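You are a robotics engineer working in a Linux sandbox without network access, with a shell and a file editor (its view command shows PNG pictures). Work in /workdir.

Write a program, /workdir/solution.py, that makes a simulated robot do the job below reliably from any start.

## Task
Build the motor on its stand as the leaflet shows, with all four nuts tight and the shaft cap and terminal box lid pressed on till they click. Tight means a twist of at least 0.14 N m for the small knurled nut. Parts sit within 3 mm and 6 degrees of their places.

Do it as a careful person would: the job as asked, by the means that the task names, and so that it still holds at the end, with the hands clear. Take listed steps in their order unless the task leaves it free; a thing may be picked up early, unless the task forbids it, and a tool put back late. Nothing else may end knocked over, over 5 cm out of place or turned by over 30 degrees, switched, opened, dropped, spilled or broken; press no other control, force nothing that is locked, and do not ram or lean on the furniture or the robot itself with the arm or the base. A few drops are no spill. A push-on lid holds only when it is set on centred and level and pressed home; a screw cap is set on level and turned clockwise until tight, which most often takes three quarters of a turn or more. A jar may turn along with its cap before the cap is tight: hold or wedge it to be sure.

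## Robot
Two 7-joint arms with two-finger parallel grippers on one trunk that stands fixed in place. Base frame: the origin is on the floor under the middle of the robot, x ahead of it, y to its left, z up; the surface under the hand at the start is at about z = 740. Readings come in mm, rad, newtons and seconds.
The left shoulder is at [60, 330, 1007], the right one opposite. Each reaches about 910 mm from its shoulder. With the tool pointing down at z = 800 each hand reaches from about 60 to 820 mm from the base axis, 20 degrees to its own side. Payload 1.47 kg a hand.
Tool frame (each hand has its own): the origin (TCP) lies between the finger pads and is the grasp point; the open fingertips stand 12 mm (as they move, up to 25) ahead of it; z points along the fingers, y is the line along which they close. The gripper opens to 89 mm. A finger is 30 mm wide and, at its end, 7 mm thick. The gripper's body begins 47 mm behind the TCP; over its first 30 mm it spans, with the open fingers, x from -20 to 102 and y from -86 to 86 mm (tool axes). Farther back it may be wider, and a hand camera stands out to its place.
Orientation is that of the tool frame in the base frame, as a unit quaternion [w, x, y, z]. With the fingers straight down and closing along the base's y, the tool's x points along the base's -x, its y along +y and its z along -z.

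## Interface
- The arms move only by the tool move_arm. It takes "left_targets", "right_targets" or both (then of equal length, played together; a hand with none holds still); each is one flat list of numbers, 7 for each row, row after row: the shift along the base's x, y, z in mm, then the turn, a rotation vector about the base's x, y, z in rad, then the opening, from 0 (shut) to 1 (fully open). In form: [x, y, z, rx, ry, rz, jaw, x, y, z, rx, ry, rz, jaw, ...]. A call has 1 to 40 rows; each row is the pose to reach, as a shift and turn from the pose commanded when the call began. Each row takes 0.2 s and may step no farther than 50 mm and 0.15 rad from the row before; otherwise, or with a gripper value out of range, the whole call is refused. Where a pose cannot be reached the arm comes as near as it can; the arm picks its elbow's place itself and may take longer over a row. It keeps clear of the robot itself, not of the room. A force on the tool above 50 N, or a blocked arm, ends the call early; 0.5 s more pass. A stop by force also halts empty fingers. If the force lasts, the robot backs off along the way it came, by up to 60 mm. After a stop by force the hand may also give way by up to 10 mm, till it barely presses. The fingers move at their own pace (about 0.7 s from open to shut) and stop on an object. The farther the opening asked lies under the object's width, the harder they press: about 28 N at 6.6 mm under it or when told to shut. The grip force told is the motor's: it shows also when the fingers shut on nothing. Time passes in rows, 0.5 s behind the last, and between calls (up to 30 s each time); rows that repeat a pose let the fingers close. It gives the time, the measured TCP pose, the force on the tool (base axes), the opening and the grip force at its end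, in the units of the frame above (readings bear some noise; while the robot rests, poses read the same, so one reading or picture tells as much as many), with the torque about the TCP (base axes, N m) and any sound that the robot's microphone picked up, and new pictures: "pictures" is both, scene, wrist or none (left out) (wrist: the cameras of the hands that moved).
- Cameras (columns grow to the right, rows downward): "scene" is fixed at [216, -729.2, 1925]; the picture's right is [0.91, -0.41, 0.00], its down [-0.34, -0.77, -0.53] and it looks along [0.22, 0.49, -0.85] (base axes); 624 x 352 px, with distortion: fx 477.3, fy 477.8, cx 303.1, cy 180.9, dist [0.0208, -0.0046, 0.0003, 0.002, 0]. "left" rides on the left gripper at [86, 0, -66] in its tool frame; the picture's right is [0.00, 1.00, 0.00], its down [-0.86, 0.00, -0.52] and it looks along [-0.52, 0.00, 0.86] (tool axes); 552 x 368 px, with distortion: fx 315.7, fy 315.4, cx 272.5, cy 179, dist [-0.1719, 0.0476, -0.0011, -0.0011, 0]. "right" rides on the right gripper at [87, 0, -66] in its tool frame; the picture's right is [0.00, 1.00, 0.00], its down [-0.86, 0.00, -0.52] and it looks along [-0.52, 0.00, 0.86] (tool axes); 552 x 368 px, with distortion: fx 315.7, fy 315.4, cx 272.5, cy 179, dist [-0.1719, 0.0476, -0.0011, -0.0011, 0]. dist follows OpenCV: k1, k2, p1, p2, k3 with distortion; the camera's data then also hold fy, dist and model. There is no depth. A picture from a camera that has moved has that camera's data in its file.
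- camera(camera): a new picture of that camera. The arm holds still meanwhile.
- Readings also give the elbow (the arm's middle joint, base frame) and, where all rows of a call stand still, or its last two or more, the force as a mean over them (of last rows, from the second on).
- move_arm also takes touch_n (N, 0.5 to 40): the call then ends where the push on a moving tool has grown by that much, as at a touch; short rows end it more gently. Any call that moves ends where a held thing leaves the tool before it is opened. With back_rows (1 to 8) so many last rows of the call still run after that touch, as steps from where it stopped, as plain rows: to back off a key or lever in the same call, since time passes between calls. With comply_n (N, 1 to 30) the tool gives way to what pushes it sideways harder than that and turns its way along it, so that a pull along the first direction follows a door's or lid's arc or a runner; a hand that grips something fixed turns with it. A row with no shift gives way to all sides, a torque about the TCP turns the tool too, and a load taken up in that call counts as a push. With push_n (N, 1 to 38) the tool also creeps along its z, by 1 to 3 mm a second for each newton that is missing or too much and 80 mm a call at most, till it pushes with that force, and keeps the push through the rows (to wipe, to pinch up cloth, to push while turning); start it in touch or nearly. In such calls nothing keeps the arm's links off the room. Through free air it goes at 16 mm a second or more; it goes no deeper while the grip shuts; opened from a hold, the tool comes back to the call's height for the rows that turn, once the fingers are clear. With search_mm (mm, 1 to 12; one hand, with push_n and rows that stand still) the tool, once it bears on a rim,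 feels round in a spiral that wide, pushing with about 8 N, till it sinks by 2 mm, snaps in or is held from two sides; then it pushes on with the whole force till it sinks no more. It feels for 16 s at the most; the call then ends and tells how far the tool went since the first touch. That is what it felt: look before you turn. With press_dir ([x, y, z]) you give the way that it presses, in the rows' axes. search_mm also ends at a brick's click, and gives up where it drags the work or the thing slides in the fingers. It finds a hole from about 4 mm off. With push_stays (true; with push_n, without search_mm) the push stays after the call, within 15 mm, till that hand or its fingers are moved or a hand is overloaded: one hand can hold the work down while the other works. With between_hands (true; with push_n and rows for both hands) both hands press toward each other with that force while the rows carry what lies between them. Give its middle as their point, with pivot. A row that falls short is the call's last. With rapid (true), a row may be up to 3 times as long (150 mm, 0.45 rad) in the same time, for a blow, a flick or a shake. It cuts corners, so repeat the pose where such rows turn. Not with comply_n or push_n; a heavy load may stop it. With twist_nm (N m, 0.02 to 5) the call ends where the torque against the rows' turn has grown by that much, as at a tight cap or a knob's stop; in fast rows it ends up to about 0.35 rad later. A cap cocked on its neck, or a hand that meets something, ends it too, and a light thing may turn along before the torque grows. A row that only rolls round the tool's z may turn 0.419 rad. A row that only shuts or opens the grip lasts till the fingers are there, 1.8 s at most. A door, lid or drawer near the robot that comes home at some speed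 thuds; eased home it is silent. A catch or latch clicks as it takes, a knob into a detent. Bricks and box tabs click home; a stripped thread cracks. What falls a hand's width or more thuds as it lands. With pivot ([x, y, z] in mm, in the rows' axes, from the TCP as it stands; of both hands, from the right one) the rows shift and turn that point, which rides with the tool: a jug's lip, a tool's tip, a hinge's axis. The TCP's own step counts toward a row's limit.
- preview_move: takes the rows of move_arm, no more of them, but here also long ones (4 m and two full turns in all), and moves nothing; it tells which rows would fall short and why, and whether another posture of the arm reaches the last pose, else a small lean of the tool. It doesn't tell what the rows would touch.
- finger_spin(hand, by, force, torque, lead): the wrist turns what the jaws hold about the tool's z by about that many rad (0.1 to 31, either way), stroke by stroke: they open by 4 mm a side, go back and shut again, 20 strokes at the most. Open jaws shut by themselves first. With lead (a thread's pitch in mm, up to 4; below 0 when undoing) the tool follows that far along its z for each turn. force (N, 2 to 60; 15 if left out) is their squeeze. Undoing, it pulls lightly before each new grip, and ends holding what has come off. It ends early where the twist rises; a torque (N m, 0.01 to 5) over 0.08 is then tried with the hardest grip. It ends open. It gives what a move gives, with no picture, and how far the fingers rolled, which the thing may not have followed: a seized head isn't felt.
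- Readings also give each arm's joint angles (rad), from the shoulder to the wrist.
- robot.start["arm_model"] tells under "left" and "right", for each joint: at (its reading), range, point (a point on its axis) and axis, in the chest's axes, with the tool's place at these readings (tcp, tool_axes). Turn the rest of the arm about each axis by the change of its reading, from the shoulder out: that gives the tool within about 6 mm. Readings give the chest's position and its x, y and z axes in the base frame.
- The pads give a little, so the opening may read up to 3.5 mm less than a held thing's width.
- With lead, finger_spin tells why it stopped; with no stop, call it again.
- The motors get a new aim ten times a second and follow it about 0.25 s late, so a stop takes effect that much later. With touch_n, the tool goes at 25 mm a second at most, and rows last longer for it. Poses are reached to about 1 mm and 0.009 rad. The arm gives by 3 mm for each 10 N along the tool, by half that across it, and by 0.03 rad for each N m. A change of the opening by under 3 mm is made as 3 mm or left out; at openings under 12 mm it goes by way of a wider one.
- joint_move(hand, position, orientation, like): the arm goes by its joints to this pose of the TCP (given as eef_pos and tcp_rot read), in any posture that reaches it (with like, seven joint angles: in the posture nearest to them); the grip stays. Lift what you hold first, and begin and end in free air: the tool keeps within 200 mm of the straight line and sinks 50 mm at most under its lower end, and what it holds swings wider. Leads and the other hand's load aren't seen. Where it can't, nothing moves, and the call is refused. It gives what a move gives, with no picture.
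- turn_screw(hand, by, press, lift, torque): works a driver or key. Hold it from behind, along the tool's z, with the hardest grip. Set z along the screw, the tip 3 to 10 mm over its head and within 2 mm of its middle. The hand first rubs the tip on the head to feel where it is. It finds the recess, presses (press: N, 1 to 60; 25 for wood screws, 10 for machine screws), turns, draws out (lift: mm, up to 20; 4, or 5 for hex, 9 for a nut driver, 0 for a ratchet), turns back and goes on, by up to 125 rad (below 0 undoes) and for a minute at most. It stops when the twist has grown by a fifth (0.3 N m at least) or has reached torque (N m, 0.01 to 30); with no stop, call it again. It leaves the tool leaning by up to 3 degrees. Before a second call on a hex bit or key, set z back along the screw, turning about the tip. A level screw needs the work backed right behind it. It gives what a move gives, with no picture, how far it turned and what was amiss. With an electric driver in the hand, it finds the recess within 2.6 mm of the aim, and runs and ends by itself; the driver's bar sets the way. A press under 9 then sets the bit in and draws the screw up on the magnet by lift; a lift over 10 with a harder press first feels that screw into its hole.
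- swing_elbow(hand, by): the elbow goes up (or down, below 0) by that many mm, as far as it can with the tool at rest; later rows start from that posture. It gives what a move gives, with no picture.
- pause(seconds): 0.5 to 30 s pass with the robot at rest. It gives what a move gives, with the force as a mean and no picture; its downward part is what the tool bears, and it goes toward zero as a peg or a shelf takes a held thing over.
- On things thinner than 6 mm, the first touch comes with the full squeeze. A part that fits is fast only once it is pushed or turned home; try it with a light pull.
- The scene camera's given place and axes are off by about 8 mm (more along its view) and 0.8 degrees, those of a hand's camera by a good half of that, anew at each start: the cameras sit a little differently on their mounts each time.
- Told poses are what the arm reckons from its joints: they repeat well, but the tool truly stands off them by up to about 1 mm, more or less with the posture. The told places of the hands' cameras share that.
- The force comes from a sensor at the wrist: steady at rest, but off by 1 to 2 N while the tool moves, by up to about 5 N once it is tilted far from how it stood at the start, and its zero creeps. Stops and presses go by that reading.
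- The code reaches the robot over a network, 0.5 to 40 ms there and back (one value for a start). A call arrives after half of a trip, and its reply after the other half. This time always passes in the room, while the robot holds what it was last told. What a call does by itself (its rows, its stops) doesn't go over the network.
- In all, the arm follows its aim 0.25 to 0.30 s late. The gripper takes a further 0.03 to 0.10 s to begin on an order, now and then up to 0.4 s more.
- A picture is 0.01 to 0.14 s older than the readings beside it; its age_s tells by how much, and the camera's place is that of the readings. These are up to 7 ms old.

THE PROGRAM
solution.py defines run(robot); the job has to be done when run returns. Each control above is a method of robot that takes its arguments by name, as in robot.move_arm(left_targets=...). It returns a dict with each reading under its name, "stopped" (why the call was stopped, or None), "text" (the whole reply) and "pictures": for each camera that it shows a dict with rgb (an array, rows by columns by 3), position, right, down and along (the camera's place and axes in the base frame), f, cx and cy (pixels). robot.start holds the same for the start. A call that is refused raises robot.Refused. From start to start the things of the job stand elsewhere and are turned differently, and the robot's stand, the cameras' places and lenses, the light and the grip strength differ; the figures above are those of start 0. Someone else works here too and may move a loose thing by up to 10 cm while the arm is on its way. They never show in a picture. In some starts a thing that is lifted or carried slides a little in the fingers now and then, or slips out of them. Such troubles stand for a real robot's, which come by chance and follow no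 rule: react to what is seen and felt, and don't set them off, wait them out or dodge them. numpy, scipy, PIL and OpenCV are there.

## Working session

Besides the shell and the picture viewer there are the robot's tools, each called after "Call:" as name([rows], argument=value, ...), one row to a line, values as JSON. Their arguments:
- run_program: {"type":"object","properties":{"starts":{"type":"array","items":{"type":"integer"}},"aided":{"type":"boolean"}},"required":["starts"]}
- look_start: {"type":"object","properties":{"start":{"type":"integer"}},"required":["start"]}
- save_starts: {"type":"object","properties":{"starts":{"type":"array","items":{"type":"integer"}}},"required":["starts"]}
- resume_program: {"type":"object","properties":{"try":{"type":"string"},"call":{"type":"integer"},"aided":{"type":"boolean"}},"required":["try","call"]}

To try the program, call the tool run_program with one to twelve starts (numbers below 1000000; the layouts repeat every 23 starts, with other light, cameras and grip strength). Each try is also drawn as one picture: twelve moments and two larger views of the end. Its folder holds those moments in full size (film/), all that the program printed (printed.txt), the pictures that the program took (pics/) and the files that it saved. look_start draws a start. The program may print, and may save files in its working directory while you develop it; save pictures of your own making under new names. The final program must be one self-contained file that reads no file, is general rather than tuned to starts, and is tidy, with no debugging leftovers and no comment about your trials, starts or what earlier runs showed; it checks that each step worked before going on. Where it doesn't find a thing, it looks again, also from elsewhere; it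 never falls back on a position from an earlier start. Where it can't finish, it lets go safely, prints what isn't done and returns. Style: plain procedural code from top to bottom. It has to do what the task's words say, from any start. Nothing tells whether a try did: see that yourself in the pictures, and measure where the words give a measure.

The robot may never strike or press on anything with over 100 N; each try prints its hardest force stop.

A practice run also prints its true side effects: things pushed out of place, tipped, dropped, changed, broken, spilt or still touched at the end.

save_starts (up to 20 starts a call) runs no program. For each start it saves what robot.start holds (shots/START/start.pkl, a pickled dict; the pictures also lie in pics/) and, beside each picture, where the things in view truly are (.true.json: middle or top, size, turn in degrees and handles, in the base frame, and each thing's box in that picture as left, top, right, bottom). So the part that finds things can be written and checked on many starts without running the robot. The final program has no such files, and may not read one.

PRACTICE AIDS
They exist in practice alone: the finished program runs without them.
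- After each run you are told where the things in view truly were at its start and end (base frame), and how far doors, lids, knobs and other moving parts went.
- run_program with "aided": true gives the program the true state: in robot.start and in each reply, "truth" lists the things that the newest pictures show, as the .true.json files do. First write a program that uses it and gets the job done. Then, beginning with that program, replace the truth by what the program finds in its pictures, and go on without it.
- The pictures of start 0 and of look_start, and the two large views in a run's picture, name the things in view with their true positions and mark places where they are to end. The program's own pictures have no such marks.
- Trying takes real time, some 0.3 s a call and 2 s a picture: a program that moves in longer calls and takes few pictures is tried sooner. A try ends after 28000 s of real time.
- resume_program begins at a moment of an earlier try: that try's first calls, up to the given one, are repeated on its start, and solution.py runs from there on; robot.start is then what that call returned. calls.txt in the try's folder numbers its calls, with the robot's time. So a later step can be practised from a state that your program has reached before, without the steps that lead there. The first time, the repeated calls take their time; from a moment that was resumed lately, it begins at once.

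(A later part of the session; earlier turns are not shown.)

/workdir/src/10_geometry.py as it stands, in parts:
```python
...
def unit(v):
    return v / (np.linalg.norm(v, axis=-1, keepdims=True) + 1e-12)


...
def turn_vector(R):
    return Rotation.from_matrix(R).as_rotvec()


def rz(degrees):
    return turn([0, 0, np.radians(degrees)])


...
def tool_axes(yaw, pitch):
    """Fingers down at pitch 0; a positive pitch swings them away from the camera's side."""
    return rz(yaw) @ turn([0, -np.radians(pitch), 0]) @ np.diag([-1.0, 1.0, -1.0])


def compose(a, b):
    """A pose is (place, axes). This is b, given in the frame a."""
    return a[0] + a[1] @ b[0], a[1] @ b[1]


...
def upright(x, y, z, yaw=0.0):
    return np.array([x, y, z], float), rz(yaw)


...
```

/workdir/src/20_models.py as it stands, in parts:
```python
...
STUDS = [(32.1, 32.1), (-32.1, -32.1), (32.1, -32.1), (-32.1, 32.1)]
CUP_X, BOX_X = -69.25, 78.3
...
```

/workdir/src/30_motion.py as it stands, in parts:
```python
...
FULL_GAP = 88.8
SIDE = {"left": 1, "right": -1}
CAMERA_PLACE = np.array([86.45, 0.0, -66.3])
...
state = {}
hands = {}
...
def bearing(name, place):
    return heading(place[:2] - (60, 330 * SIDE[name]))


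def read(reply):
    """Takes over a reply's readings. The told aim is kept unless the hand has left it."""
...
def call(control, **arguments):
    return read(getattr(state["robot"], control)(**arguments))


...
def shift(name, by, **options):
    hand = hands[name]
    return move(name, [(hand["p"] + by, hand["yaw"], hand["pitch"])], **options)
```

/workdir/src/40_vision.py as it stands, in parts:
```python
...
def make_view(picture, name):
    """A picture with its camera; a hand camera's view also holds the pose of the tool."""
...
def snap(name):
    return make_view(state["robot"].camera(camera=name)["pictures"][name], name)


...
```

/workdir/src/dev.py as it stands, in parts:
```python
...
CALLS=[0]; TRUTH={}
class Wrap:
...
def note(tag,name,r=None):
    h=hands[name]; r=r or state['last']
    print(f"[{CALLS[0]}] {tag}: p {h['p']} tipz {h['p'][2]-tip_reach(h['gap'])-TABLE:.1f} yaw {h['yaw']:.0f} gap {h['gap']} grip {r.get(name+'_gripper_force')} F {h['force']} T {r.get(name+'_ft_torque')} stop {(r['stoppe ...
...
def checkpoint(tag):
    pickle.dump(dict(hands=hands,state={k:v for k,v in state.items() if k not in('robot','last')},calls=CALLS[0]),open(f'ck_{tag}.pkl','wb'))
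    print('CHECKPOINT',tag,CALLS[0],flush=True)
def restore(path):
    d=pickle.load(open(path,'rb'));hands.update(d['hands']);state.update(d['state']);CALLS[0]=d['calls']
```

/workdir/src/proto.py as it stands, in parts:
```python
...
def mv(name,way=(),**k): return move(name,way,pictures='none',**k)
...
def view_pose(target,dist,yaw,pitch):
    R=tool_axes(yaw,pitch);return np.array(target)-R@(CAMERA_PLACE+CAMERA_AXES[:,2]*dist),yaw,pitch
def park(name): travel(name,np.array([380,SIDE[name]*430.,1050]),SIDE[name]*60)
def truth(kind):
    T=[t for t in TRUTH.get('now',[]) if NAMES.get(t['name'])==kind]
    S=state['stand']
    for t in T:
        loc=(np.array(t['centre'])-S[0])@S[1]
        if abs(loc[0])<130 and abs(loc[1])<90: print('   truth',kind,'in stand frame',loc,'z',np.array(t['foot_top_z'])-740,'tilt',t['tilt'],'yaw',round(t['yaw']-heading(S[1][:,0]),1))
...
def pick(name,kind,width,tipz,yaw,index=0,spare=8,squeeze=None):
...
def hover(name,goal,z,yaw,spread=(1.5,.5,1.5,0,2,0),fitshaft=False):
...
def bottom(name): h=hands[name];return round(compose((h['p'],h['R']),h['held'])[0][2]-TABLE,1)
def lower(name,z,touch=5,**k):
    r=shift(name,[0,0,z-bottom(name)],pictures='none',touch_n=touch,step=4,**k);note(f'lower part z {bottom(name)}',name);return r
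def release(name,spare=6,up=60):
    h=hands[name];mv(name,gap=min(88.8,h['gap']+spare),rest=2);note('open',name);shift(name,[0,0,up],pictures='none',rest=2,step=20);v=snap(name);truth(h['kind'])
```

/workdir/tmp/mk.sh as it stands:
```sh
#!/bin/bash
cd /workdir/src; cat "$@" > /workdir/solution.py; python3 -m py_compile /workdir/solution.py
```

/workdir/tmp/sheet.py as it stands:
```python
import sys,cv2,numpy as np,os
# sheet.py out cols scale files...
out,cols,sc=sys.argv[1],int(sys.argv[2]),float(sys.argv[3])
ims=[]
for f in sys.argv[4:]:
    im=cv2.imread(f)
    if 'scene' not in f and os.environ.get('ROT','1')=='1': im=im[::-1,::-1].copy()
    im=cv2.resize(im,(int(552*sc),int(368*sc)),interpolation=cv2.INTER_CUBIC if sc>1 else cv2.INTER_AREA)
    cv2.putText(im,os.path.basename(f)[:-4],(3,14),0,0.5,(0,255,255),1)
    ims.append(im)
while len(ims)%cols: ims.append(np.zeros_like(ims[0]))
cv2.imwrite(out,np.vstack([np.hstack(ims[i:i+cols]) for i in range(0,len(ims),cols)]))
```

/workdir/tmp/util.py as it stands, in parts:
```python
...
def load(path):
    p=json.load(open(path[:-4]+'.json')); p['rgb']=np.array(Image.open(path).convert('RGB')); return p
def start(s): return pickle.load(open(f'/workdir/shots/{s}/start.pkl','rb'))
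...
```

View /workdir/runs/011_start10/film.png

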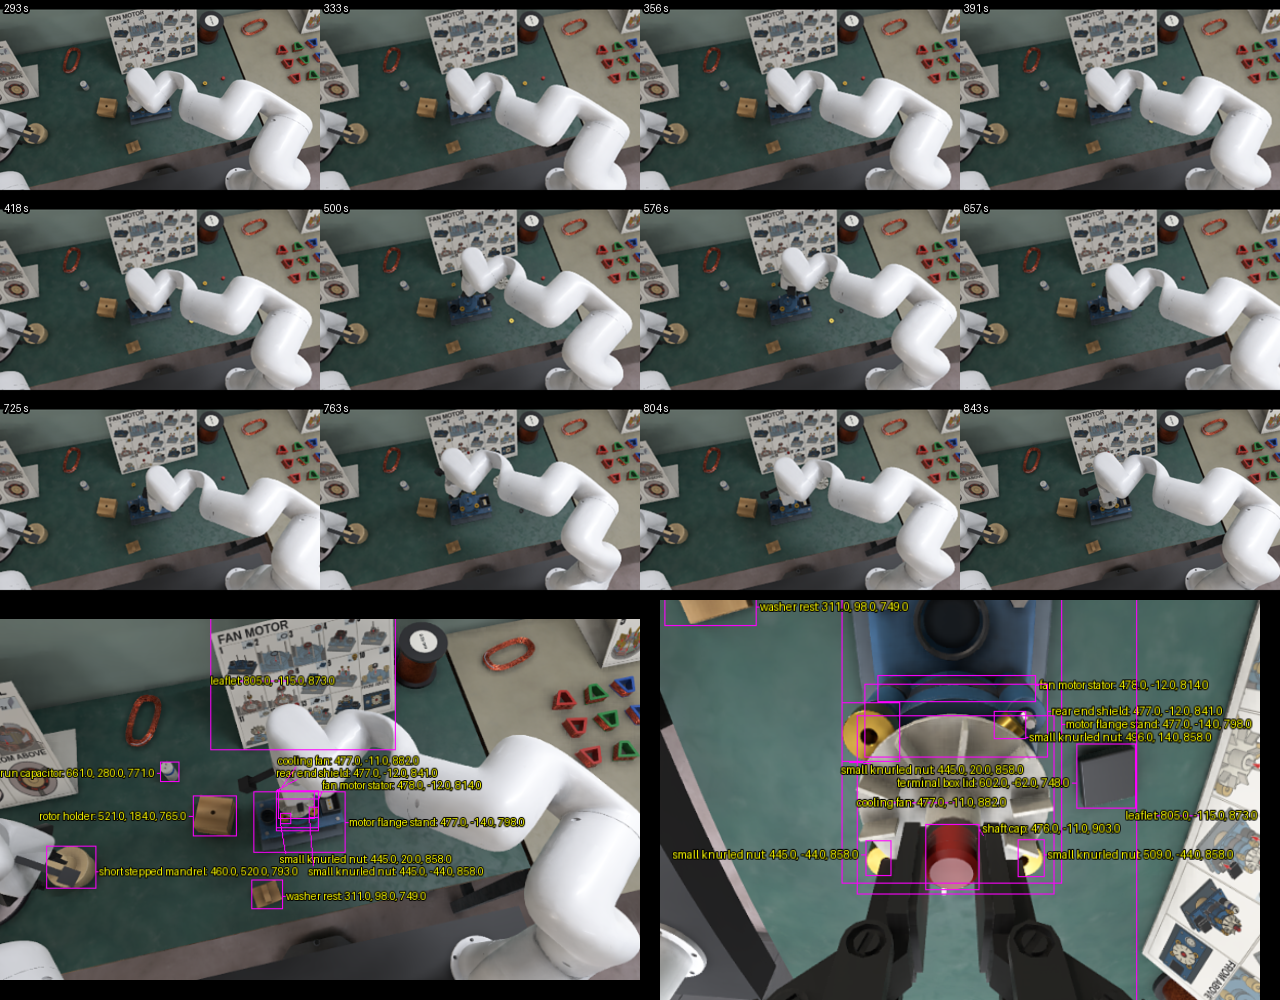

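```bash
cd /workdir/runs/011_start10; python3 - <<'E'
import cv2,numpy as np
T=[]
for f in ('dbg/0166_nut_hover.jpg','dbg/0178_seal_hover.jpg','dbg/0178_seal_shaft.jpg','dbg/0190_fan_hover.jpg'):
    im=cv2.imread(f)[60:860,430:1230];T.append(cv2.resize(im,(500,500),interpolation=cv2.INTER_AREA))
for f in ('pics/213_right.png','pics/226_right.png'):
    im=cv2.imread(f)[::-1,::-1][60:327,143:410];T.append(cv2.resize(im,(500,500),interpolation=cv2.INTER_CUBIC))
cv2.imwrite('/workdir/tmp/a.png',np.vstack([np.hstack(T[:3]),np.hstack(T[3:])]))
E
sed -n 130,210p calls.txt | awk '{printf "%s:%s %s; ",$1,$2,$4}'
```

```text
130:419.6 move_arm; 131:425.1 move_arm; 132:428.4 move_arm; 133:428.4 camera; 134:429.4 move_arm; 135:431.0 move_arm; 136:432.1 move_arm; 137:435.9 move_arm; 138:435.9 camera; 139:436.9 move_arm; 140:438.6 move_arm; 141:499.9 finger_spin; 142:575.9 finger_spin; 143:577.2 move_arm; 144:577.2 camera; 145:582.5 move_arm; 146:584.7 move_arm; 147:584.7 camera; 148:586.2 move_arm; 149:587.8 move_arm; 150:588.9 move_arm; 151:594.3 move_arm; 152:594.3 camera; 153:595.4 move_arm; 154:597.1 move_arm; 155:657.1 finger_spin; 156:724.8 finger_spin; 157:747.8 finger_spin; 158:749.0 move_arm; 159:749.0 camera; 160:754.1 move_arm; 161:754.1 camera; 162:755.1 move_arm; 163:756.7 move_arm; 164:757.8 move_arm; 165:763.2 move_arm; 166:763.2 camera; 167:764.3 move_arm; 168:765.9 move_arm; 169:785.1 finger_spin; 170:786.9 move_arm; 171:786.9 camera; 172:791.8 move_arm; 173:791.8 camera; 174:792.8 move_arm; 175:794.3 move_arm; 176:795.5 move_arm; 177:799.4 move_arm; 178:799.4 camera; 179:800.5 move_arm; 180:804.1 move_arm; 181:805.3 move_arm; 182:807.0 move_arm; 183:807.0 camera; 184:811.0 move_arm; 185:811.0 camera; 186:812.0 move_arm; 187:813.5 move_arm; 188:814.7 move_arm; 189:818.6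 move_arm; 190:818.6 camera; 191:819.7 move_arm; 192:823.2 move_arm; 193:824.3 move_arm; 194:825.9 move_arm; 195:825.9 camera; 196:830.4 move_arm; 197:830.5 camera; 198:832.0 move_arm; 199:833.7 move_arm; 200:835.4 move_arm; 201:839.8 move_arm; 202:839.8 camera; 203:840.8 move_arm; 204:843.1 move_arm; 
```

View /workdir/tmp/a.png

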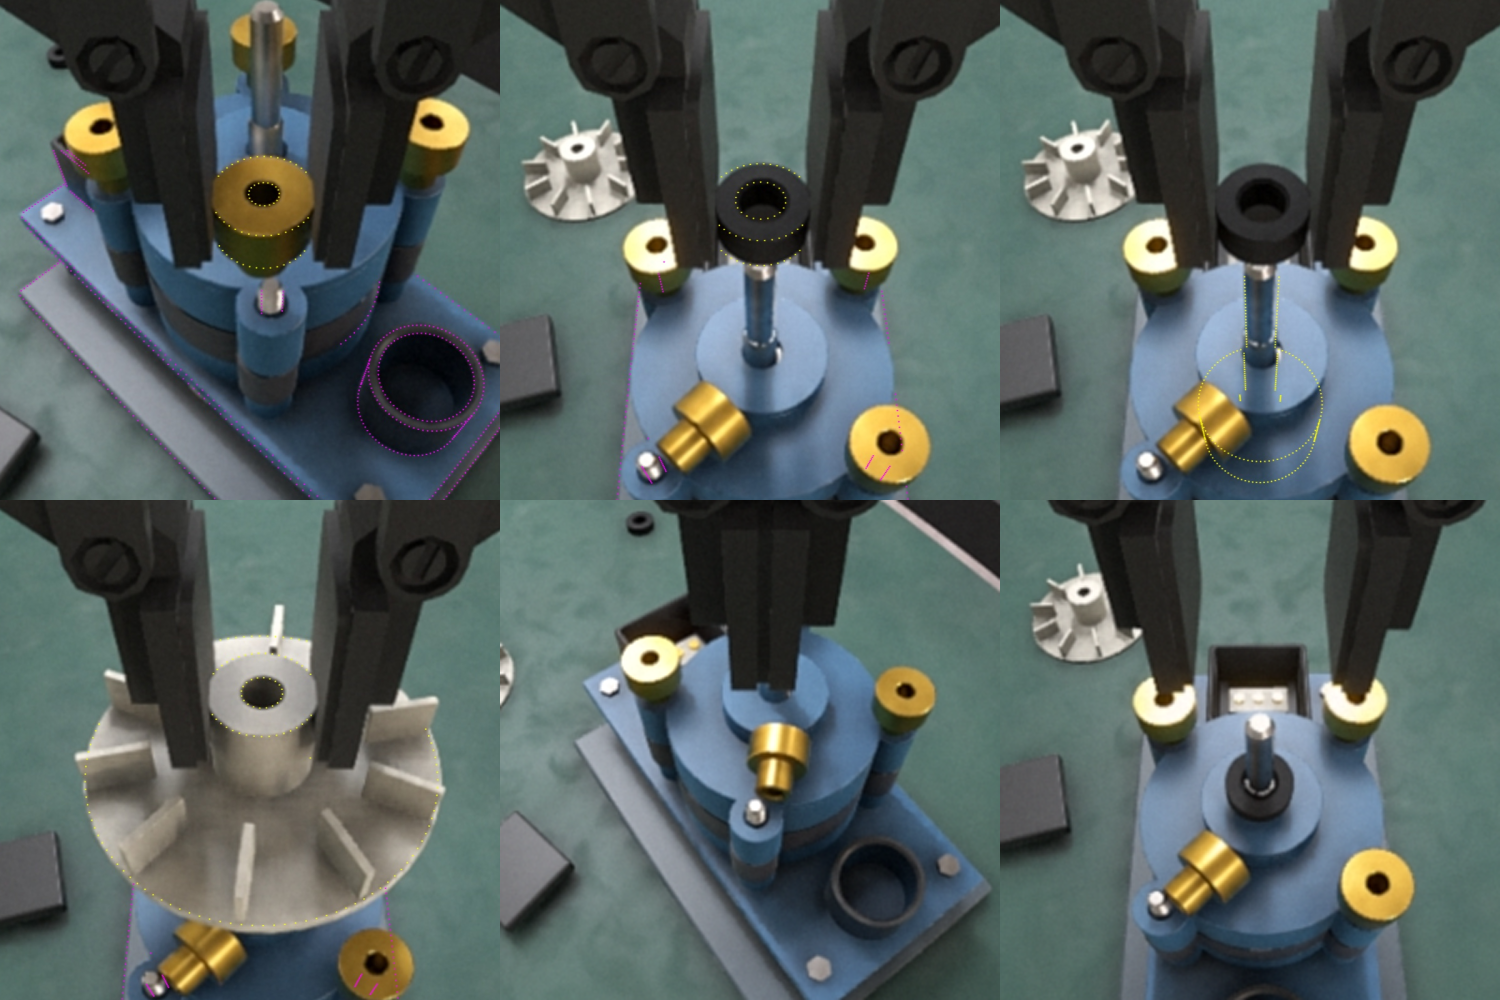

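```bash
cd /workdir/src; cat > p2.py <<'E'
def roll(n,deg,gap0=None,gap1=None,**k):
    h=hands[n];cnt=int(np.ceil(abs(deg)/23.5));rows=[]
    if gap0 is not None: h['jaw']=gap0/FULL_GAP;rows.append([0]*6+[h['jaw']])
    for i in range(1,cnt+1): rows.append([0,0,0,*turn_vector(rz(deg*i/cnt)),h['jaw']])
    if gap1 is not None: h['jaw']=gap1/FULL_GAP;rows.append(rows[-1][:6]+[h['jaw']])
    h['yaw']+=deg;h['aim']=tool_axes(h['yaw'],0)
    r=call('move_arm',**{n+'_targets':[float(x) for row in rows for x in row]},pictures='none',**k);note(f"roll {deg} t {r['time_s']:.1f} j7 {h['joints'][6]:.2f}",n);return r
def nut(n,idx,stud,mode):
    h=hands[n];b=bearing(n,compose(state['stand'],upright(*STUDS[stud],0))[0]);y0=round(b-25)
    pick(n,'nut',20.6,14,-30,idx);hover(n,STUDS[stud],130,y0);lower(n,100,touch=4)
    try:
        if mode==0: roll(n,-300,push_n=4)
        elif mode==1: roll(n,-300,push_n=4,comply_n=2)
        else: roll(n,-300)
    except Exception as e: print('REFUSED',e);return
    shift(n,[0,0,4],pictures='none',touch_n=5,step=1);note('pull',n)
    print('bottom',bottom(n))
    mv(n,rest=2);note('rest',n)
    for k in range(8):
        roll(n,300,gap0=29);shift(n,[0,0,-1],pictures='none')
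        r=roll(n,-300,gap0=17,twist_nm=0.08,**(dict(comply_n=2) if mode==1 else {}))
        if r['stopped']: break
    for k in range(3):
        r=call('finger_spin',hand=n,by=6,lead=1.0,torque=0.22);note(f"spin t {r['time_s']:.1f}",n)
        if r['stopped']: break
    shift(n,[0,0,70],pictures='none',rest=2,step=20);snap(n);truth('nut');truth('stand')
def experiment(robot):
    restore('/workdir/runs/010_start10/ck_nut1.pkl');CALLS[0]=129;read(robot.start)
    L='left';Rr='right';print('wall',time.time())
    shift(Rr,[0,0,70],pictures='none',rest=2,step=20)
    for idx,stud,mode in((2,0,0),(3,2,1),(0,3,2)):
        nut(Rr,idx,stud,mode);print('wall',time.time())
    checkpoint('nuts')
    pick(Rr,'seal',20.7,1.5,-30,squeeze=4);hover(Rr,(0,0),178,-91);lower(Rr,117,touch=8)
    release(Rr,up=70);checkpoint('seal')
    pick(Rr,'fan',21.8,16,-30);hover(Rr,(0,0),178,-91);lower(Rr,120,touch=10)
    release(Rr,up=50);checkpoint('fan')
    pick(Rr,'cap',18,3,-30);hover(Rr,(0,0),178,-91);lower(Rr,145,touch=5)
    for f in(12,20,30):
        r=lower(Rr,140,touch=f)
        if 'click' in r['text']: break
    print(r['text'][-300:],[k for k in r if 'left' not in k and 'right' not in k])
    release(Rr,up=50);checkpoint('cap')
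    pick(Rr,'lid',45.2,7,-75);hover(Rr,(BOX_X,0),100,-91,spread=(1.5,.5,1.5,0,2,2));lower(Rr,60,touch=5)
    for f in(12,20,30):
        r=lower(Rr,60,touch=f)
        if 'click' in r['text']: break
    release(Rr,up=110);checkpoint('lid');park(Rr)
    pick(L,'capacitor',30.2,35,30);hover(L,(CUP_X,0),90,89);lower(L,40,touch=8);release(L,up=110);park(L);print('wall',time.time())
SURVEY=[((330,300),25,-31),((540,330),25,-18),((540,90),0,-18),((340,40),0,-31)]
def survey_run(robot):
    for n in SIDE: hands[n]=dict(offset=np.zeros(3),aim=tool_axes(0,0),yaw=0.,pitch=0.,jaw=1.,mount=(np.zeros(3),np.eye(3)))
    read(robot.start);log=[];print('wall',time.time())
    def shot(n,tag):
        r=state['robot'].camera(camera=n);make_view(r['pictures'][n],n);h=hands[n]
        log.append(dict(tag=tag,name=n,pic=r['pictures'][n],gap=h['gap'],joints=h['joints'],p=h['p'],truth=r.get('truth')))
    T=[t for t in robot.start['truth'] if 'stand' in t['name']][0];S=np.array(T['centre'])*[1,1,0]+[0,0,740]
    park('left')
    for n in('right','left'):
        s=SIDE[n]
        for (x,y),yaw,pitch in SURVEY:
            R=tool_axes(s*yaw,pitch);p=np.array([x,s*y,1170.])-R@CAMERA_PLACE
            mv(n,[(p,s*yaw,pitch)],rest=1,step=48);shot(n,'survey');print(n,np.round(hands[n]['p']-p),hands[n]['joints'])
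        b=bearing(n,S)
        for rel,pitch in((25,-10),(100,0),(180,0),(260,0)):
            w=view_pose(S+[0,0,55],230,b+s*rel,pitch)
            f=w[0]-tool_axes(*w[1:])[:,2]*247-(60,330*s,1007);u=np.hypot(*f[:2])
            over=u-76-np.sqrt(630**2-f[2]**2)
            if over>0: w=(w[0]-np.r_[unit(f[:2])*over,0],)+w[1:]
            mv(n,[w],rest=1,step=48);shot(n,'stand');print(n,'over',round(over),np.round(hands[n]['p']-w[0]),hands[n]['joints'])
        park(n)
    r=state['robot'].camera(camera='scene');log.append(dict(tag='scene',name='scene',pic=r['pictures']['scene'],truth=r.get('truth')))
    pickle.dump(log,open('log.pkl','wb'));print('wall',time.time())
def run(robot):
    state['robot']=Wrap(robot)
    if robot.start['time_s']>1: experiment(robot)
    else: survey_run(robot)
E
../tmp/mk.sh [0-4]*.py dev.py proto.py p2.py
```

```text
(no output)
```

Call:
run_program(starts=[0,3,5,7], aided=true)

```text
start 0: the program ran to its end; ended at 52 s after 36 calls; force stops 0; side effects: none; picture: runs/012_start0/film.png
truly, at the start (base frame, mm): motor flange stand middle [532.0, -7.0, 798.0], turned -86.0 degrees; preload washer middle [364.0, 53.0, 759.0], turned -65.0 degrees; ball bearing middle [665.0, -63.0, 744.0], turned -139.0 degrees; fan motor stator middle [585.0, 172.0, 762.0], turned 61.0 degrees; cage rotor middle [628.0, 298.0, 822.0], turned -103.0 degrees; brass spacer middle [621.0, 440.0, 744.0], turned 35.0 degrees; ball bearing middle [424.0, 223.0, 744.0], turned 170.0 degrees; rear end shield middle [387.0, -159.0, 757.0], turned -176.0 degrees; shaft seal middle [366.0, -253.0, 744.0], turned 4.0 degrees; cooling fan middle [555.0, -246.0, 752.0], turned 121.0 degrees; run capacitor middle [414.0, -61.0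, 771.0], turned -111.0 degrees; small knurled nut middle [528.0, -384.0, 750.0], turned -127.0 degrees; small knurled nut middle [702.0, -213.0, 750.0], turned -128.0 degrees; small knurled nut middle [411.0, -386.0, 750.0], turned -30.0 degrees; small knurled nut middle [350.0, -398.0, 750.0], turned 97.0 degrees; shaft cap middle [459.0, -155.0, 747.0], turned -1.0 degrees
truly, at the end (base frame, mm): motor flange stand middle [532.0, -7.0, 798.0], turned -86.0 degrees; preload washer middle [364.0, 53.0, 759.0], turned -65.0 degrees; ball bearing middle [665.0, -63.0, 744.0], turned -139.0 degrees; fan motor stator middle [585.0, 172.0, 762.0], turned 61.0 degrees; cage rotor middle [628.0, 298.0, 822.0], turned -103.0 degrees; ball bearing middle [424.0, 223.0, 744.0], turned 170.0 degrees; rear end shield middle [387.0, -159.0, 757.0], turned -176.0 degrees; shaft seal middle [366.0, -253.0, 744.0], turned 4.0 degrees; cooling fan middle [555.0, -246.0, 752.0], turned 121.0 degrees; run capacitor middle [414.0, -61.0, 771.0], turned -111.0 degrees; small knurled nut middle [528.0, -384.0, 750.0], turned -127.0 degrees; small knurled nut middle [702.0, -213.0, 750.0], turned -128.0 degrees; small knurled nut middle [411.0, -386.0, 750.0], turned -30.0 degrees; small knurled nut middle [350.0, -398.0, 750.0], turned 97.0 degrees; shaft cap middle [459.0, -155.0, 747.0], turned -1.0 degrees; terminal box lid middle [697.0, -151.0, 748.0], turned -142.0 degrees
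wall 1798389090.248583
right [-0. -0.  0.] [ 1.32 -0.53 -1.13  1.92 -0.11  1.88 -2.37]
right [-0.  0.  0.] [ 2.54 -0.79 -2.01  0.86 -0.51  2.05 -2.45]
right [ -3. -90.  -1.] [ 3.04 -0.97 -1.8   0.54 -0.84  2.22 -2.42]
right [-0.  1.  0.] [ 2.69 -0.93 -1.44  1.47 -0.41  1.94 -1.87]
right over -81 [ 0. -0.  0.] [ 2.87 -1.06 -1.68  1.42 -0.9   1.65 -2.19]
right over -105 [ 1. -0. -1.] [ 2.89 -0.84 -1.84  1.59 -0.82  1.35 -0.85]
right over -79 [0. 1. 1.] [ 3.02 -0.75 -2.1   1.46 -0.66  1.3   0.38]
right over -105 [-0. -0. -0.] [ 2.89 -0.65 -2.09  1.61 -0.6   1.24  1.71]
left [-0. -0.  0.] [ 0.53 -0.19 -0.57  1.92  0.12  1.88 -2.71]
left [ 0.  0. -0.] [ 0.19  0.64 -0.57  0.87  0.4   2.03 -2.93]
left [-3. 78. -1.] [ 0.3   0.85 -0.29  0.42  0.34  2.17 -2.78]
left [-1. -0. -1.] [ 0.69  0.22 -0.15  1.49  0.32  1.9  -2.57]
left over -73 [1. 0. 0.] [ 0.73  0.52 -0.17  1.42  0.15  1.37 -2.8 ]
left over -97 [0. 1. 1.] [ 0.98  0.45 -0.38  1.59  0.18  1.14 -1.46]
left over -71 [ 0.  0. -1.] [ 1.06  0.59 -0.6   1.44  0.34  1.21 -0.2 ]
left over -97 [-0. -0.  1.] [ 1.26  0.6  -0.9   1.58  0.49  1.21  1.04]
wall 1798389183.8009853

start 3: the program ran to its end; ended at 30 s after 36 calls; force stops 0; side effects: none; picture: runs/012_start3/film.png
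truly, at the start (base frame, mm): motor flange stand middle [716.0, 106.0, 798.0], turned 5.0 degrees; preload washer middle [469.0, 285.0, 759.0], turned -84.0 degrees; ball bearing middle [501.0, 141.0, 744.0], turned -100.0 degrees; fan motor stator middle [609.0, 268.0, 762.0], turned -149.0 degrees; cage rotor middle [785.0, 438.0, 822.0], turned -77.0 degrees; brass spacer middle [528.0, 407.0, 744.0], turned 170.0 degrees; ball bearing middle [620.0, 492.0, 744.0], turned -146.0 degrees; rear end shield middle [530.0, 28.0, 757.0], turned -14.0 degrees; shaft seal middle [425.0, -36.0, 744.0], turned -24.0 degrees; cooling fan middle [700.0, -137.0, 752.0], turned 42.0 degrees; run capacitor middle [693.0, 442.0, 771.0], turned -42.0 degrees; small knurled nut middle [564.0, 133.0, 750.0], turned -46.0 degrees; small knurled nut middle [513.0, -187.0, 750.0], turned -87.0 degrees; small knurled nut middle [452.0, 133.0, 750.0], turned -129.0 degrees; small knurled nut middle [585.0, -163.0, 750.0], turned -43.0 degrees; shaft cap middle [500.0, -74.0, 747.0], turned 164.0 degrees
truly, at the end (base frame, mm): motor flange stand middle [716.0, 106.0, 798.0], turned 5.0 degrees; preload washer middle [469.0, 285.0, 759.0], turned -84.0 degrees; ball bearing middle [501.0, 141.0, 744.0], turned -100.0 degrees; fan motor stator middle [609.0, 268.0, 762.0], turned -149.0 degrees; cage rotor middle [785.0, 438.0, 822.0], turned -77.0 degrees; brass spacer middle [528.0, 407.0, 744.0], turned 170.0 degrees; ball bearing middle [620.0, 492.0, 744.0], turned -146.0 degrees; rear end shield middle [530.0, 28.0, 757.0], turned -14.0 degrees; shaft seal middle [425.0, -36.0, 744.0], turned -24.0 degrees; cooling fan middle [700.0, -137.0, 752.0], turned 42.0 degrees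; run capacitor middle [693.0, 442.0, 771.0], turned -42.0 degrees; small knurled nut middle [564.0, 133.0, 750.0], turned -46.0 degrees; small knurled nut middle [513.0, -187.0, 750.0], turned -87.0 degrees; small knurled nut middle [452.0, 133.0, 750.0], turned -129.0 degrees; small knurled nut middle [585.0, -163.0, 750.0], turned -43.0 degrees; shaft cap middle [500.0, -74.0, 747.0], turned 164.0 degrees
wall 1798389095.9872837
right [ 1. -1.  2.] [ 1.26 -0.47 -1.11  1.92 -0.07  1.87 -2.42]
right [ 0.  0. -0.] [ 2.55 -0.76 -2.07  0.89 -0.47  2.03 -2.46]
right [ -3. -86.  -2.] [ 3.06 -0.97 -1.82  0.51 -0.84  2.22 -2.44]
right [-1.  0.  1.] [ 2.69 -0.91 -1.45  1.48 -0.4   1.94 -1.88]
right over 134 [-69. -26.  46.] [ 3.06 -1.09 -1.66  1.08 -0.86  1.89 -2.16]
right over 110 [-40. -29.  22.] [ 3.06 -1.2  -1.58  1.11 -1.1   1.71 -1.47]
right over 136 [-29.  -5.  12.] [ 3.06 -1.24 -1.56  1.13 -1.23  1.66 -0.53]
right over 110 [-37.  15.  11.] [ 3.06 -1.24 -1.55  1.13 -1.26  1.66 -0.21]
left [ 0. -1. -0.] [ 0.49 -0.18 -0.54  1.92  0.12  1.88 -2.72]
left [ 0.  0. -0.] [ 0.18  0.62 -0.55  0.89  0.38  2.01 -2.92]
left [-3. 79. -1.] [ 0.31  0.89 -0.36  0.36  0.41  2.21 -2.79]
left [184. 109.   9.] [ 0.48  0.62 -0.41  0.87  0.34  2.03 -2.82]
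left over 40 [-105.   32.  148.] [ 0.48  0.62 -0.41  0.87  0.34  2.03 -2.82]
left over 16 [-132.   69.  152.] [ 0.48  0.62 -0.41  0.87  0.34  2.03 -2.82]
left over 42 [-104.   -5.  110.] [ 0.62  0.47 -0.48  1.27  0.47  1.54 -2.08]
left over 16 [-113.  -36.  110.] [ 0.62  0.48 -0.47  1.26  0.47  1.54 -2.08]
wall 1798389165.3244011

start 5: the program ran to its end; ended at 52 s after 36 calls; force stops 0; side effects: none; picture: runs/012_start5/film.png
truly, at the start (base frame, mm): motor flange stand middle [514.0, 19.0, 798.0], turned 160.0 degrees; preload washer middle [437.0, 203.0, 759.0], turned -95.0 degrees; ball bearing middle [609.0, 201.0, 744.0], turned -114.0 degrees; fan motor stator middle [520.0, 476.0, 762.0], turned 32.0 degrees; cage rotor middle [706.0, 377.0, 822.0], turned -105.0 degrees; brass spacer middle [511.0, 365.0, 744.0], turned -28.0 degrees; ball bearing middle [686.0, 108.0, 744.0], turned -83.0 degrees; rear end shield middle [524.0, -198.0, 757.0], turned -162.0 degrees; shaft seal middle [575.0, -107.0, 744.0], turned -6.0 degrees; cooling fan middle [498.0, -336.0, 752.0], turned 150.0 degrees; run capacitor middle [633.0, -164.0, 771.0], turned 20.0 degrees; small knurled nut middle [636.0, -216.0, 750.0], turned 80.0 degrees; small knurled nut middle [682.0, -252.0, 750.0], turned 98.0 degrees; small knurled nut middle [406.0, -171.0, 750.0], turned 168.0 degrees; small knurled nut middle [384.0, -128.0, 750.0], turned 152.0 degrees; shaft cap middle [735.0, -273.0, 747.0], turned -73.0 degrees
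truly, at the end (base frame, mm): motor flange stand middle [514.0, 19.0, 798.0], turned 160.0 degrees; preload washer middle [437.0, 203.0, 759.0], turned -95.0 degrees; ball bearing middle [609.0, 201.0, 744.0], turned -114.0 degrees; cage rotor middle [706.0, 377.0, 822.0], turned -105.0 degrees; ball bearing middle [686.0, 108.0, 744.0], turned -83.0 degrees; rear end shield middle [524.0, -198.0, 757.0], turned -162.0 degrees; shaft seal middle [575.0, -107.0, 744.0], turned -6.0 degrees; cooling fan middle [498.0, -336.0, 752.0], turned 150.0 degrees; run capacitor middle [633.0, -164.0, 771.0], turned 20.0 degrees; small knurled nut middle [636.0, -216.0, 750.0], turned 80.0 degrees; small knurled nut middle [682.0, -252.0, 750.0], turned 98.0 degrees; small knurled nut middle [406.0, -171.0, 750.0], turned 168.0 degrees; small knurled nut middle [384.0, -128.0, 750.0], turned 152.0 degrees; shaft cap middle [735.0, -273.0, 747.0], turned -73.0 degrees; terminal box lid middle [728.0, -129.0, 748.0], turned -167.0 degrees; washer rest middle [437.0, 203.0, 749.0], turned -95.0 degrees
wall 1798389096.631331
right [-0. -0.  1.] [ 0.97 -0.29 -0.93  1.92  0.04  1.87 -2.59]
right [0. 1. 0.] [ 0.35  0.72 -0.95  0.87  0.61  2.08 -3.03]
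right [ -1. -86.  -0.] [ 0.36  0.91 -0.68  0.37  0.66  2.23 -2.85]
right [-1. -0.  0.] [ 1.16  0.27 -0.72  1.48  0.42  1.94 -2.67]
right over -81 [ 1. -0.  1.] [ 1.11  0.58 -0.65  1.45  0.4   1.41 -2.95]
right over -105 [0. 0. 0.] [ 1.44  0.59 -0.94  1.62  0.5   1.2  -1.65]
right over -79 [0. 0. 0.] [ 1.41  0.8  -1.11  1.45  0.72  1.34 -0.4 ]
right over -105 [ 0. -0. -0.] [ 1.52  0.91 -1.37  1.57  0.89  1.41  0.82]
left [ 1. -1. -0.] [ 0.7  -0.21 -0.72  1.92  0.1   1.88 -2.68]
left [0. 0. 1.] [ 0.25  0.66 -0.71  0.87  0.47  2.04 -2.97]
left [-4. 78. -1.] [ 0.34  0.86 -0.41  0.43  0.43  2.18 -2.81]
left [-1. -0. -0.] [ 0.82  0.22 -0.3   1.49  0.34  1.91 -2.6 ]
left over -103 [ 1.  0. -1.] [ 0.85  0.42 -0.34  1.59  0.21  1.32 -2.85]
left over -127 [1. 1. 0.] [ 1.15  0.37 -0.57  1.75  0.22  1.09 -1.49]
left over -101 [0. 0. 1.] [ 1.21  0.53 -0.77  1.61  0.39  1.17 -0.25]
left over -127 [-0. -1. -1.] [ 1.41  0.56 -1.06  1.73  0.53  1.17  0.99]
wall 1798389184.2935333

start 7: the program ran to its end; ended at 51 s after 37 calls; force stops 0; side effects: none; picture: runs/012_start7/film.png
truly, at the start (base frame, mm): motor flange stand middle [630.0, -12.0, 798.0], turned -90.0 degrees; preload washer middle [494.0, 131.0, 759.0], turned -93.0 degrees; ball bearing middle [525.0, 31.0, 744.0], turned 105.0 degrees; fan motor stator middle [600.0, 159.0, 762.0], turned -80.0 degrees; cage rotor middle [688.0, 272.0, 822.0], turned -87.0 degrees; brass spacer middle [810.0, 169.0, 744.0], turned -101.0 degrees; ball bearing middle [461.0, 66.0, 744.0], turned -108.0 degrees; rear end shield middle [564.0, -188.0, 757.0], turned 19.0 degrees; shaft seal middle [725.0, -156.0, 744.0], turned 1.0 degrees; cooling fan middle [807.0, -341.0, 752.0], turned -77.0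 degrees; run capacitor middle [710.0, 145.0, 771.0], turned 125.0 degrees; small knurled nut middle [698.0, -194.0, 750.0], turned 88.0 degrees; small knurled nut middle [647.0, -296.0, 750.0], turned -140.0 degrees; small knurled nut middle [494.0, -96.0, 750.0], turned 40.0 degrees; small knurled nut middle [527.0, -289.0, 750.0], turned 128.0 degrees; shaft cap middle [496.0, -364.0, 747.0], turned 158.0 degrees
truly, at the end (base frame, mm): motor flange stand middle [630.0, -12.0, 798.0], turned -90.0 degrees; preload washer middle [494.0, 131.0, 759.0], turned -93.0 degrees; ball bearing middle [525.0, 31.0, 744.0], turned 105.0 degrees; fan motor stator middle [600.0, 159.0, 762.0], turned -80.0 degrees; cage rotor middle [688.0, 272.0, 822.0], turned -87.0 degrees; brass spacer middle [810.0, 169.0, 744.0], turned -101.0 degrees; ball bearing middle [461.0, 66.0, 744.0], turned -108.0 degrees; rear end shield middle [564.0, -188.0, 757.0], turned 19.0 degrees; shaft seal middle [725.0, -156.0, 744.0], turned 1.0 degrees; cooling fan middle [807.0, -341.0, 752.0], turned -77.0 degrees; run capacitor middle [710.0, 145.0, 771.0], turned 125.0 degrees; small knurled nut middle [698.0, -194.0, 750.0], turned 88.0 degrees; small knurled nut middle [647.0, -296.0, 750.0], turned -140.0 degrees; small knurled nut middle [494.0, -96.0, 750.0], turned 40.0 degrees; small knurled nut middle [527.0, -289.0, 750.0], turned 128.0 degrees; shaft cap middle [496.0, -364.0, 747.0], turned 158.0 degrees
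wall 1798389095.9962661
right [ 0.  0. -2.] [ 1.09 -0.34 -1.02  1.92  0.01  1.87 -2.54]
right [ 1. -0. -0.] [ 0.32  0.72 -0.92  0.84  0.6   2.09 -3.02]
right [ -3. -79.  -2.] [ 0.36  0.92 -0.7   0.35  0.68  2.24 -2.85]
right [-1.  0. -0.] [ 1.21  0.28 -0.78  1.47  0.43  1.95 -2.68]
right over -1 [ 1. -0. -0.] [ 0.77  0.94 -0.66  0.83  0.56  1.66 -2.92]
right over -25 [-0. -2. -0.] [ 1.06  0.91 -0.94  1.11  0.7   1.43 -1.66]
right over 1 [-2.  1. -0.] [ 0.92  1.08 -1.06  0.83  0.88  1.58 -0.29]
right over -25 [-0.  3.  1.] [ 1.04  1.07 -1.26  1.06  0.99  1.57  0.94]
left [ 0. -0. -0.] [-0.07 -0.16 -0.03  1.92  0.18  1.89 -2.8 ]
left [ 0.  0. -1.] [-0.09  0.57 -0.03  0.9   0.12  1.97 -2.79]
left [-3. 79. -0.] [ 0.21  0.87  0.11  0.39  0.06  2.17 -2.7 ]
left [-0. -0.  1.] [ 0.24  0.23  0.38  1.49  0.23  1.88 -2.49]
left over 11 [ 0. -0. -1.] [ 0.39  0.9   0.3   0.82 -0.16  1.61 -2.64]
left over -13 [ 1. -0.  2.] [ 0.56  0.78  0.04  1.02 -0.03  1.34 -1.34]
left over 13 [-1.  1. -1.] [ 0.62  0.86 -0.16  0.9   0.13  1.39 -0.06]
left over -13 [-0. -0.  1.] [ 0.72  0.82 -0.43  1.02  0.32  1.36  1.21]
wall 1798389182.8852155
```

```bash
cd /workdir/runs; grep wall */printed.txt
```

```text
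012_start0/printed.txt:wall 1798389090.248583
012_start0/printed.txt:wall 1798389183.8009853
012_start3/printed.txt:wall 1798389095.9872837
012_start3/printed.txt:wall 1798389165.3244011
012_start5/printed.txt:wall 1798389096.631331
012_start5/printed.txt:wall 1798389184.2935333
012_start7/printed.txt:wall 1798389095.9962661
012_start7/printed.txt:wall 1798389182.8852155
```

```bash
cd /workdir; ls runs/012_start7/pics/*.png | wc -l; python3 tmp/sheet.py tmp/a.png 4 0.7 $(ls runs/012_start7/pics/*_right.png | tail -8) $(ls runs/012_start7/pics/*_left.png | tail -8); python3 - <<'E'
import pickle,numpy as np
d=pickle.load(open('/workdir/shots/10/start.pkl','rb'))
print(d['arm_model']['right'])
E
```

```text
20
{'at': [1.18089, -0.5311, -0.88977, 2.18131, -0.41521, 1.33605, -2.67542], 'range': [[-3.05433, 3.05433], [-2.02458, 2.05949], [-3.05433, 3.05433], [-0.05236, 3.15905], [-3.05433, 3.05433], [-1.65806, 3.10669], [-3.05433, 3.05433]], 'point': [[60.0, -330.0, 0.0], [60.0, -330.0, 0.0], [3.6, -467.3, 252.6], [52.1, -456.4, 269.4], [378.4, -327.0, 258.4], [378.4, -327.0, 258.4], [446.2, -292.7, 161.4]], 'axis': [[0.0, 0.0, 1.0], [-0.9249, 0.3802, 0.0], [-0.1925, -0.4685, 0.8622], [-0.3276, 0.859, 0.3935], [0.8682, 0.438, -0.2331], [-0.4501, 0.893, 0.0013], [-0.0011, 0.0009, -1.0]], 'slides': [False, False, False, False, False, False, False], 'tcp': [446.0, -292.5, 11.6], 'tool_axes': [[-1.0, -0.0007, 0.0011], [-0.0007, 1.0, 0.0009], [-0.0011, 0.0009, -1.0]]}
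```

View /workdir/tmp/a.png

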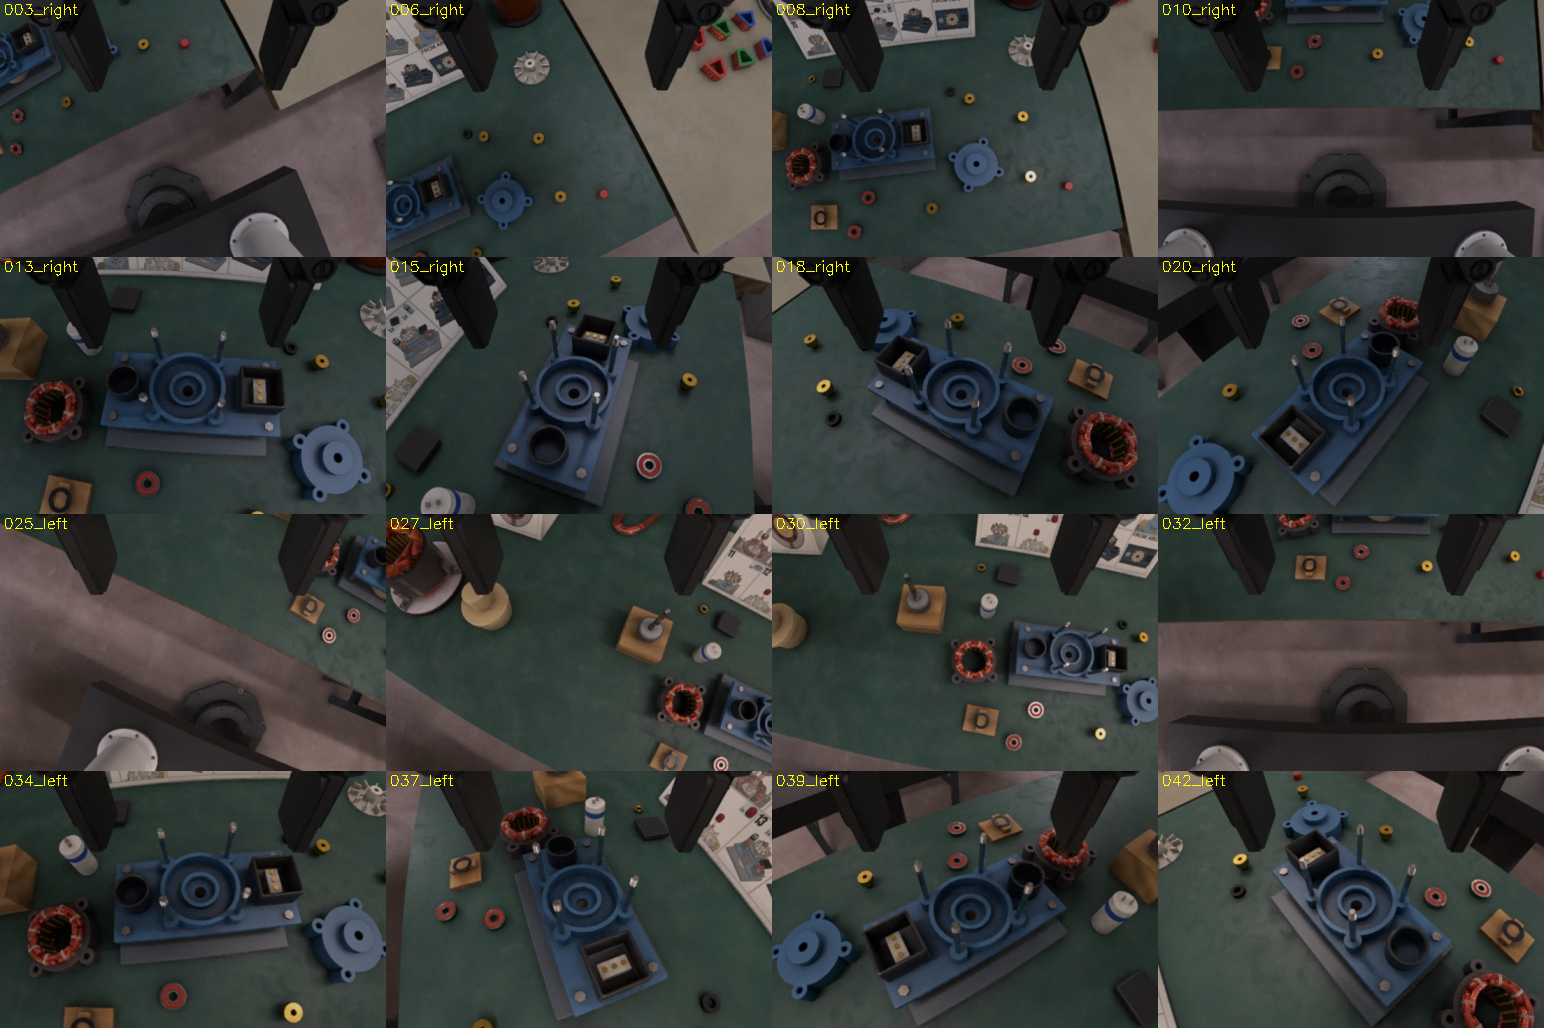

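```bash
cd /workdir; cat > tmp/lay.py <<'E'
import json,glob,numpy as np
def layout(s):
    seen={}
    for f in sorted(glob.glob(f'/workdir/shots/{s}/pics/*.true.json')):
        for t in json.load(open(f))['things']: seen[(t['name'],tuple(t['centre']))]=t
    return list(seen.values())
if __name__=='__main__':
  for s in range(23):
    T=layout(s);S=[t for t in T if 'stand' in t['name']][0];c=np.array(S['centre'][:2]);a=np.radians(S['yaw'])
    R=np.array([[np.cos(a),-np.sin(a)],[np.sin(a),np.cos(a)]])
    P=np.array([t['centre'][:2] for t in T if t['name'].split()[-1] in('washer','bearing','stator','rotor','spacer','shield','seal','fan','capacitor','nut','cap','lid')])
    pts=c+np.array([(32,32),(-32,-32),(32,-32),(-32,32),(-69,0),(78,0)])@R.T
    dl=np.linalg.norm(pts-(60,330),axis=1);dr=np.linalg.norm(pts-(60,-330),axis=1)
    far=np.minimum(np.linalg.norm(P-(60,330),axis=1),np.linalg.norm(P-(60,-330),axis=1))
    print(s,c,int(S['yaw']),len(P),'dx',(P[:,0]-c[0]).min(),(P[:,0]-c[0]).max(),'dy',(P[:,1]-c[1]).min(),(P[:,1]-c[1]).max(),'axis L/R',int(np.linalg.norm(c-(60,330))),int(np.linalg.norm(c-(60,-330))),'best',np.minimum(dl,dr).astype(int),'far',np.sort(far)[-3:].astype(int))
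E
python3 tmp/lay.py
```

```text
0 [532.  -7.] -86 15 dx -182.0 170.0 dy -391.0 447.0 axis L/R 579 571 best [584 534 528 586 538 536] far [571 652 661]
1 [604.  60.] -177 15 dx -218.0 179.0 dy -376.0 448.0 axis L/R 607 669 best [596 621 563 651 668 540] far [664 715 723]
2 [577.  16.] -91 15 dx -198.0 148.0 dy -412.0 356.0 axis L/R 604 622 best [631 561 577 617 573 581] far [654 666 707]
3 [716. 106.] 5 15 dx -291.0 69.0 dy -293.0 386.0 axis L/R 693 787 best [710 678 735 651 630 765] far [642 668 733]
4 [580.  18.] -96 15 dx -206.0 110.0 dy -401.0 439.0 axis L/R 606 625 best [631 564 580 623 580 578] far [590 616 686]
5 [514.  19.] 160 15 dx -130.0 221.0 dy -355.0 457.0 axis L/R 550 572 best [528 574 511 564 612 475] far [647 664 677]
6 [491.  55.] 89 15 dx -112.0 243.0 dy -360.0 421.0 axis L/R 511 577 best [467 555 523 502 533 475] far [596 635 706]
7 [630. -12.] -90 15 dx -169.0 180.0 dy -352.0 284.0 axis L/R 664 652 best [666 620 609 677 632 618] far [687 747 767]
8 [582.  52.] -8 15 dx -128.0 222.0 dy -379.0 313.0 axis L/R 591 646 best [611 573 632 550 527 665] far [709 747 771]
9 [428.   2.] -87 15 dx -201.0 175.0 dy -387.0 305.0 axis L/R 492 495 best [502 447 450 495 447 450] far [528 543 546]
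10 [479. -13.] -91 15 dx -168.0 182.0 dy -407.0 355.0 axis L/R 541 525 best [532 496 480 548 501 481] far [542 603 630]
11 [466. 128.] -100 15 dx -136.0 236.0 dy -354.0 379.0 axis L/R 453 612 best [493 414 433 476 438 481] far [611 650 660]
12 [700. 110.] 0 15 dx -219.0 91.0 dy -319.0 317.0 axis L/R 676 776 best [697 658 717 636 611 750] far [735 739 752]
13 [555.  -3.] -97 15 dx -222.0 149.0 dy -453.0 435.0 axis L/R 596 593 best [598 553 548 612 568 545] far [584 643 677]
14 [516. -54.] -101 15 dx -235.0 134.0 dy -402.0 409.0 axis L/R 596 533 best [537 532 487 578 565 484] far [501 556 619]
15 [587.  52.] -100 15 dx -140.0 186.0 dy -375.0 340.0 axis L/R 595 650 best [636 555 576 617 578 597] far [674 710 753]
16 [607.  41.] 29 15 dx -208.0 212.0 dy -385.0 281.0 axis L/R 618 660 best [610 626 663 574 583 664] far [609 726 762]
17 [631. -29.] -91 15 dx -208.0 206.0 dy -336.0 317.0 axis L/R 674 645 best [659 630 602 686 641 611] far [671 765 777]
18 [590.  59.] 166 15 dx -215.0 76.0 dy -380.0 367.0 axis L/R 595 657 best [572 620 557 634 662 519] far [537 585 621]
19 [633. -11.] -89 15 dx -206.0 133.0 dy -325.0 374.0 axis L/R 666 655 best [670 622 612 678 633 622] far [589 618 767]
20 [479.  -8.] 37 15 dx -154.0 241.0 dy -424.0 360.0 axis L/R 538 528 best [516 497 561 497 459 562] far [625 646 696]
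21 [504.  80.] -180 15 dx -174.0 188.0 dy -410.0 388.0 axis L/R 509 604 best [499 523 466 553 570 443] far [619 640 699]
22 [569. -71.] -91 15 dx -211.0 151.0 dy -406.0 335.0 axis L/R 647 571 best [585 559 528 614 606 538] far [638 669 705]
```

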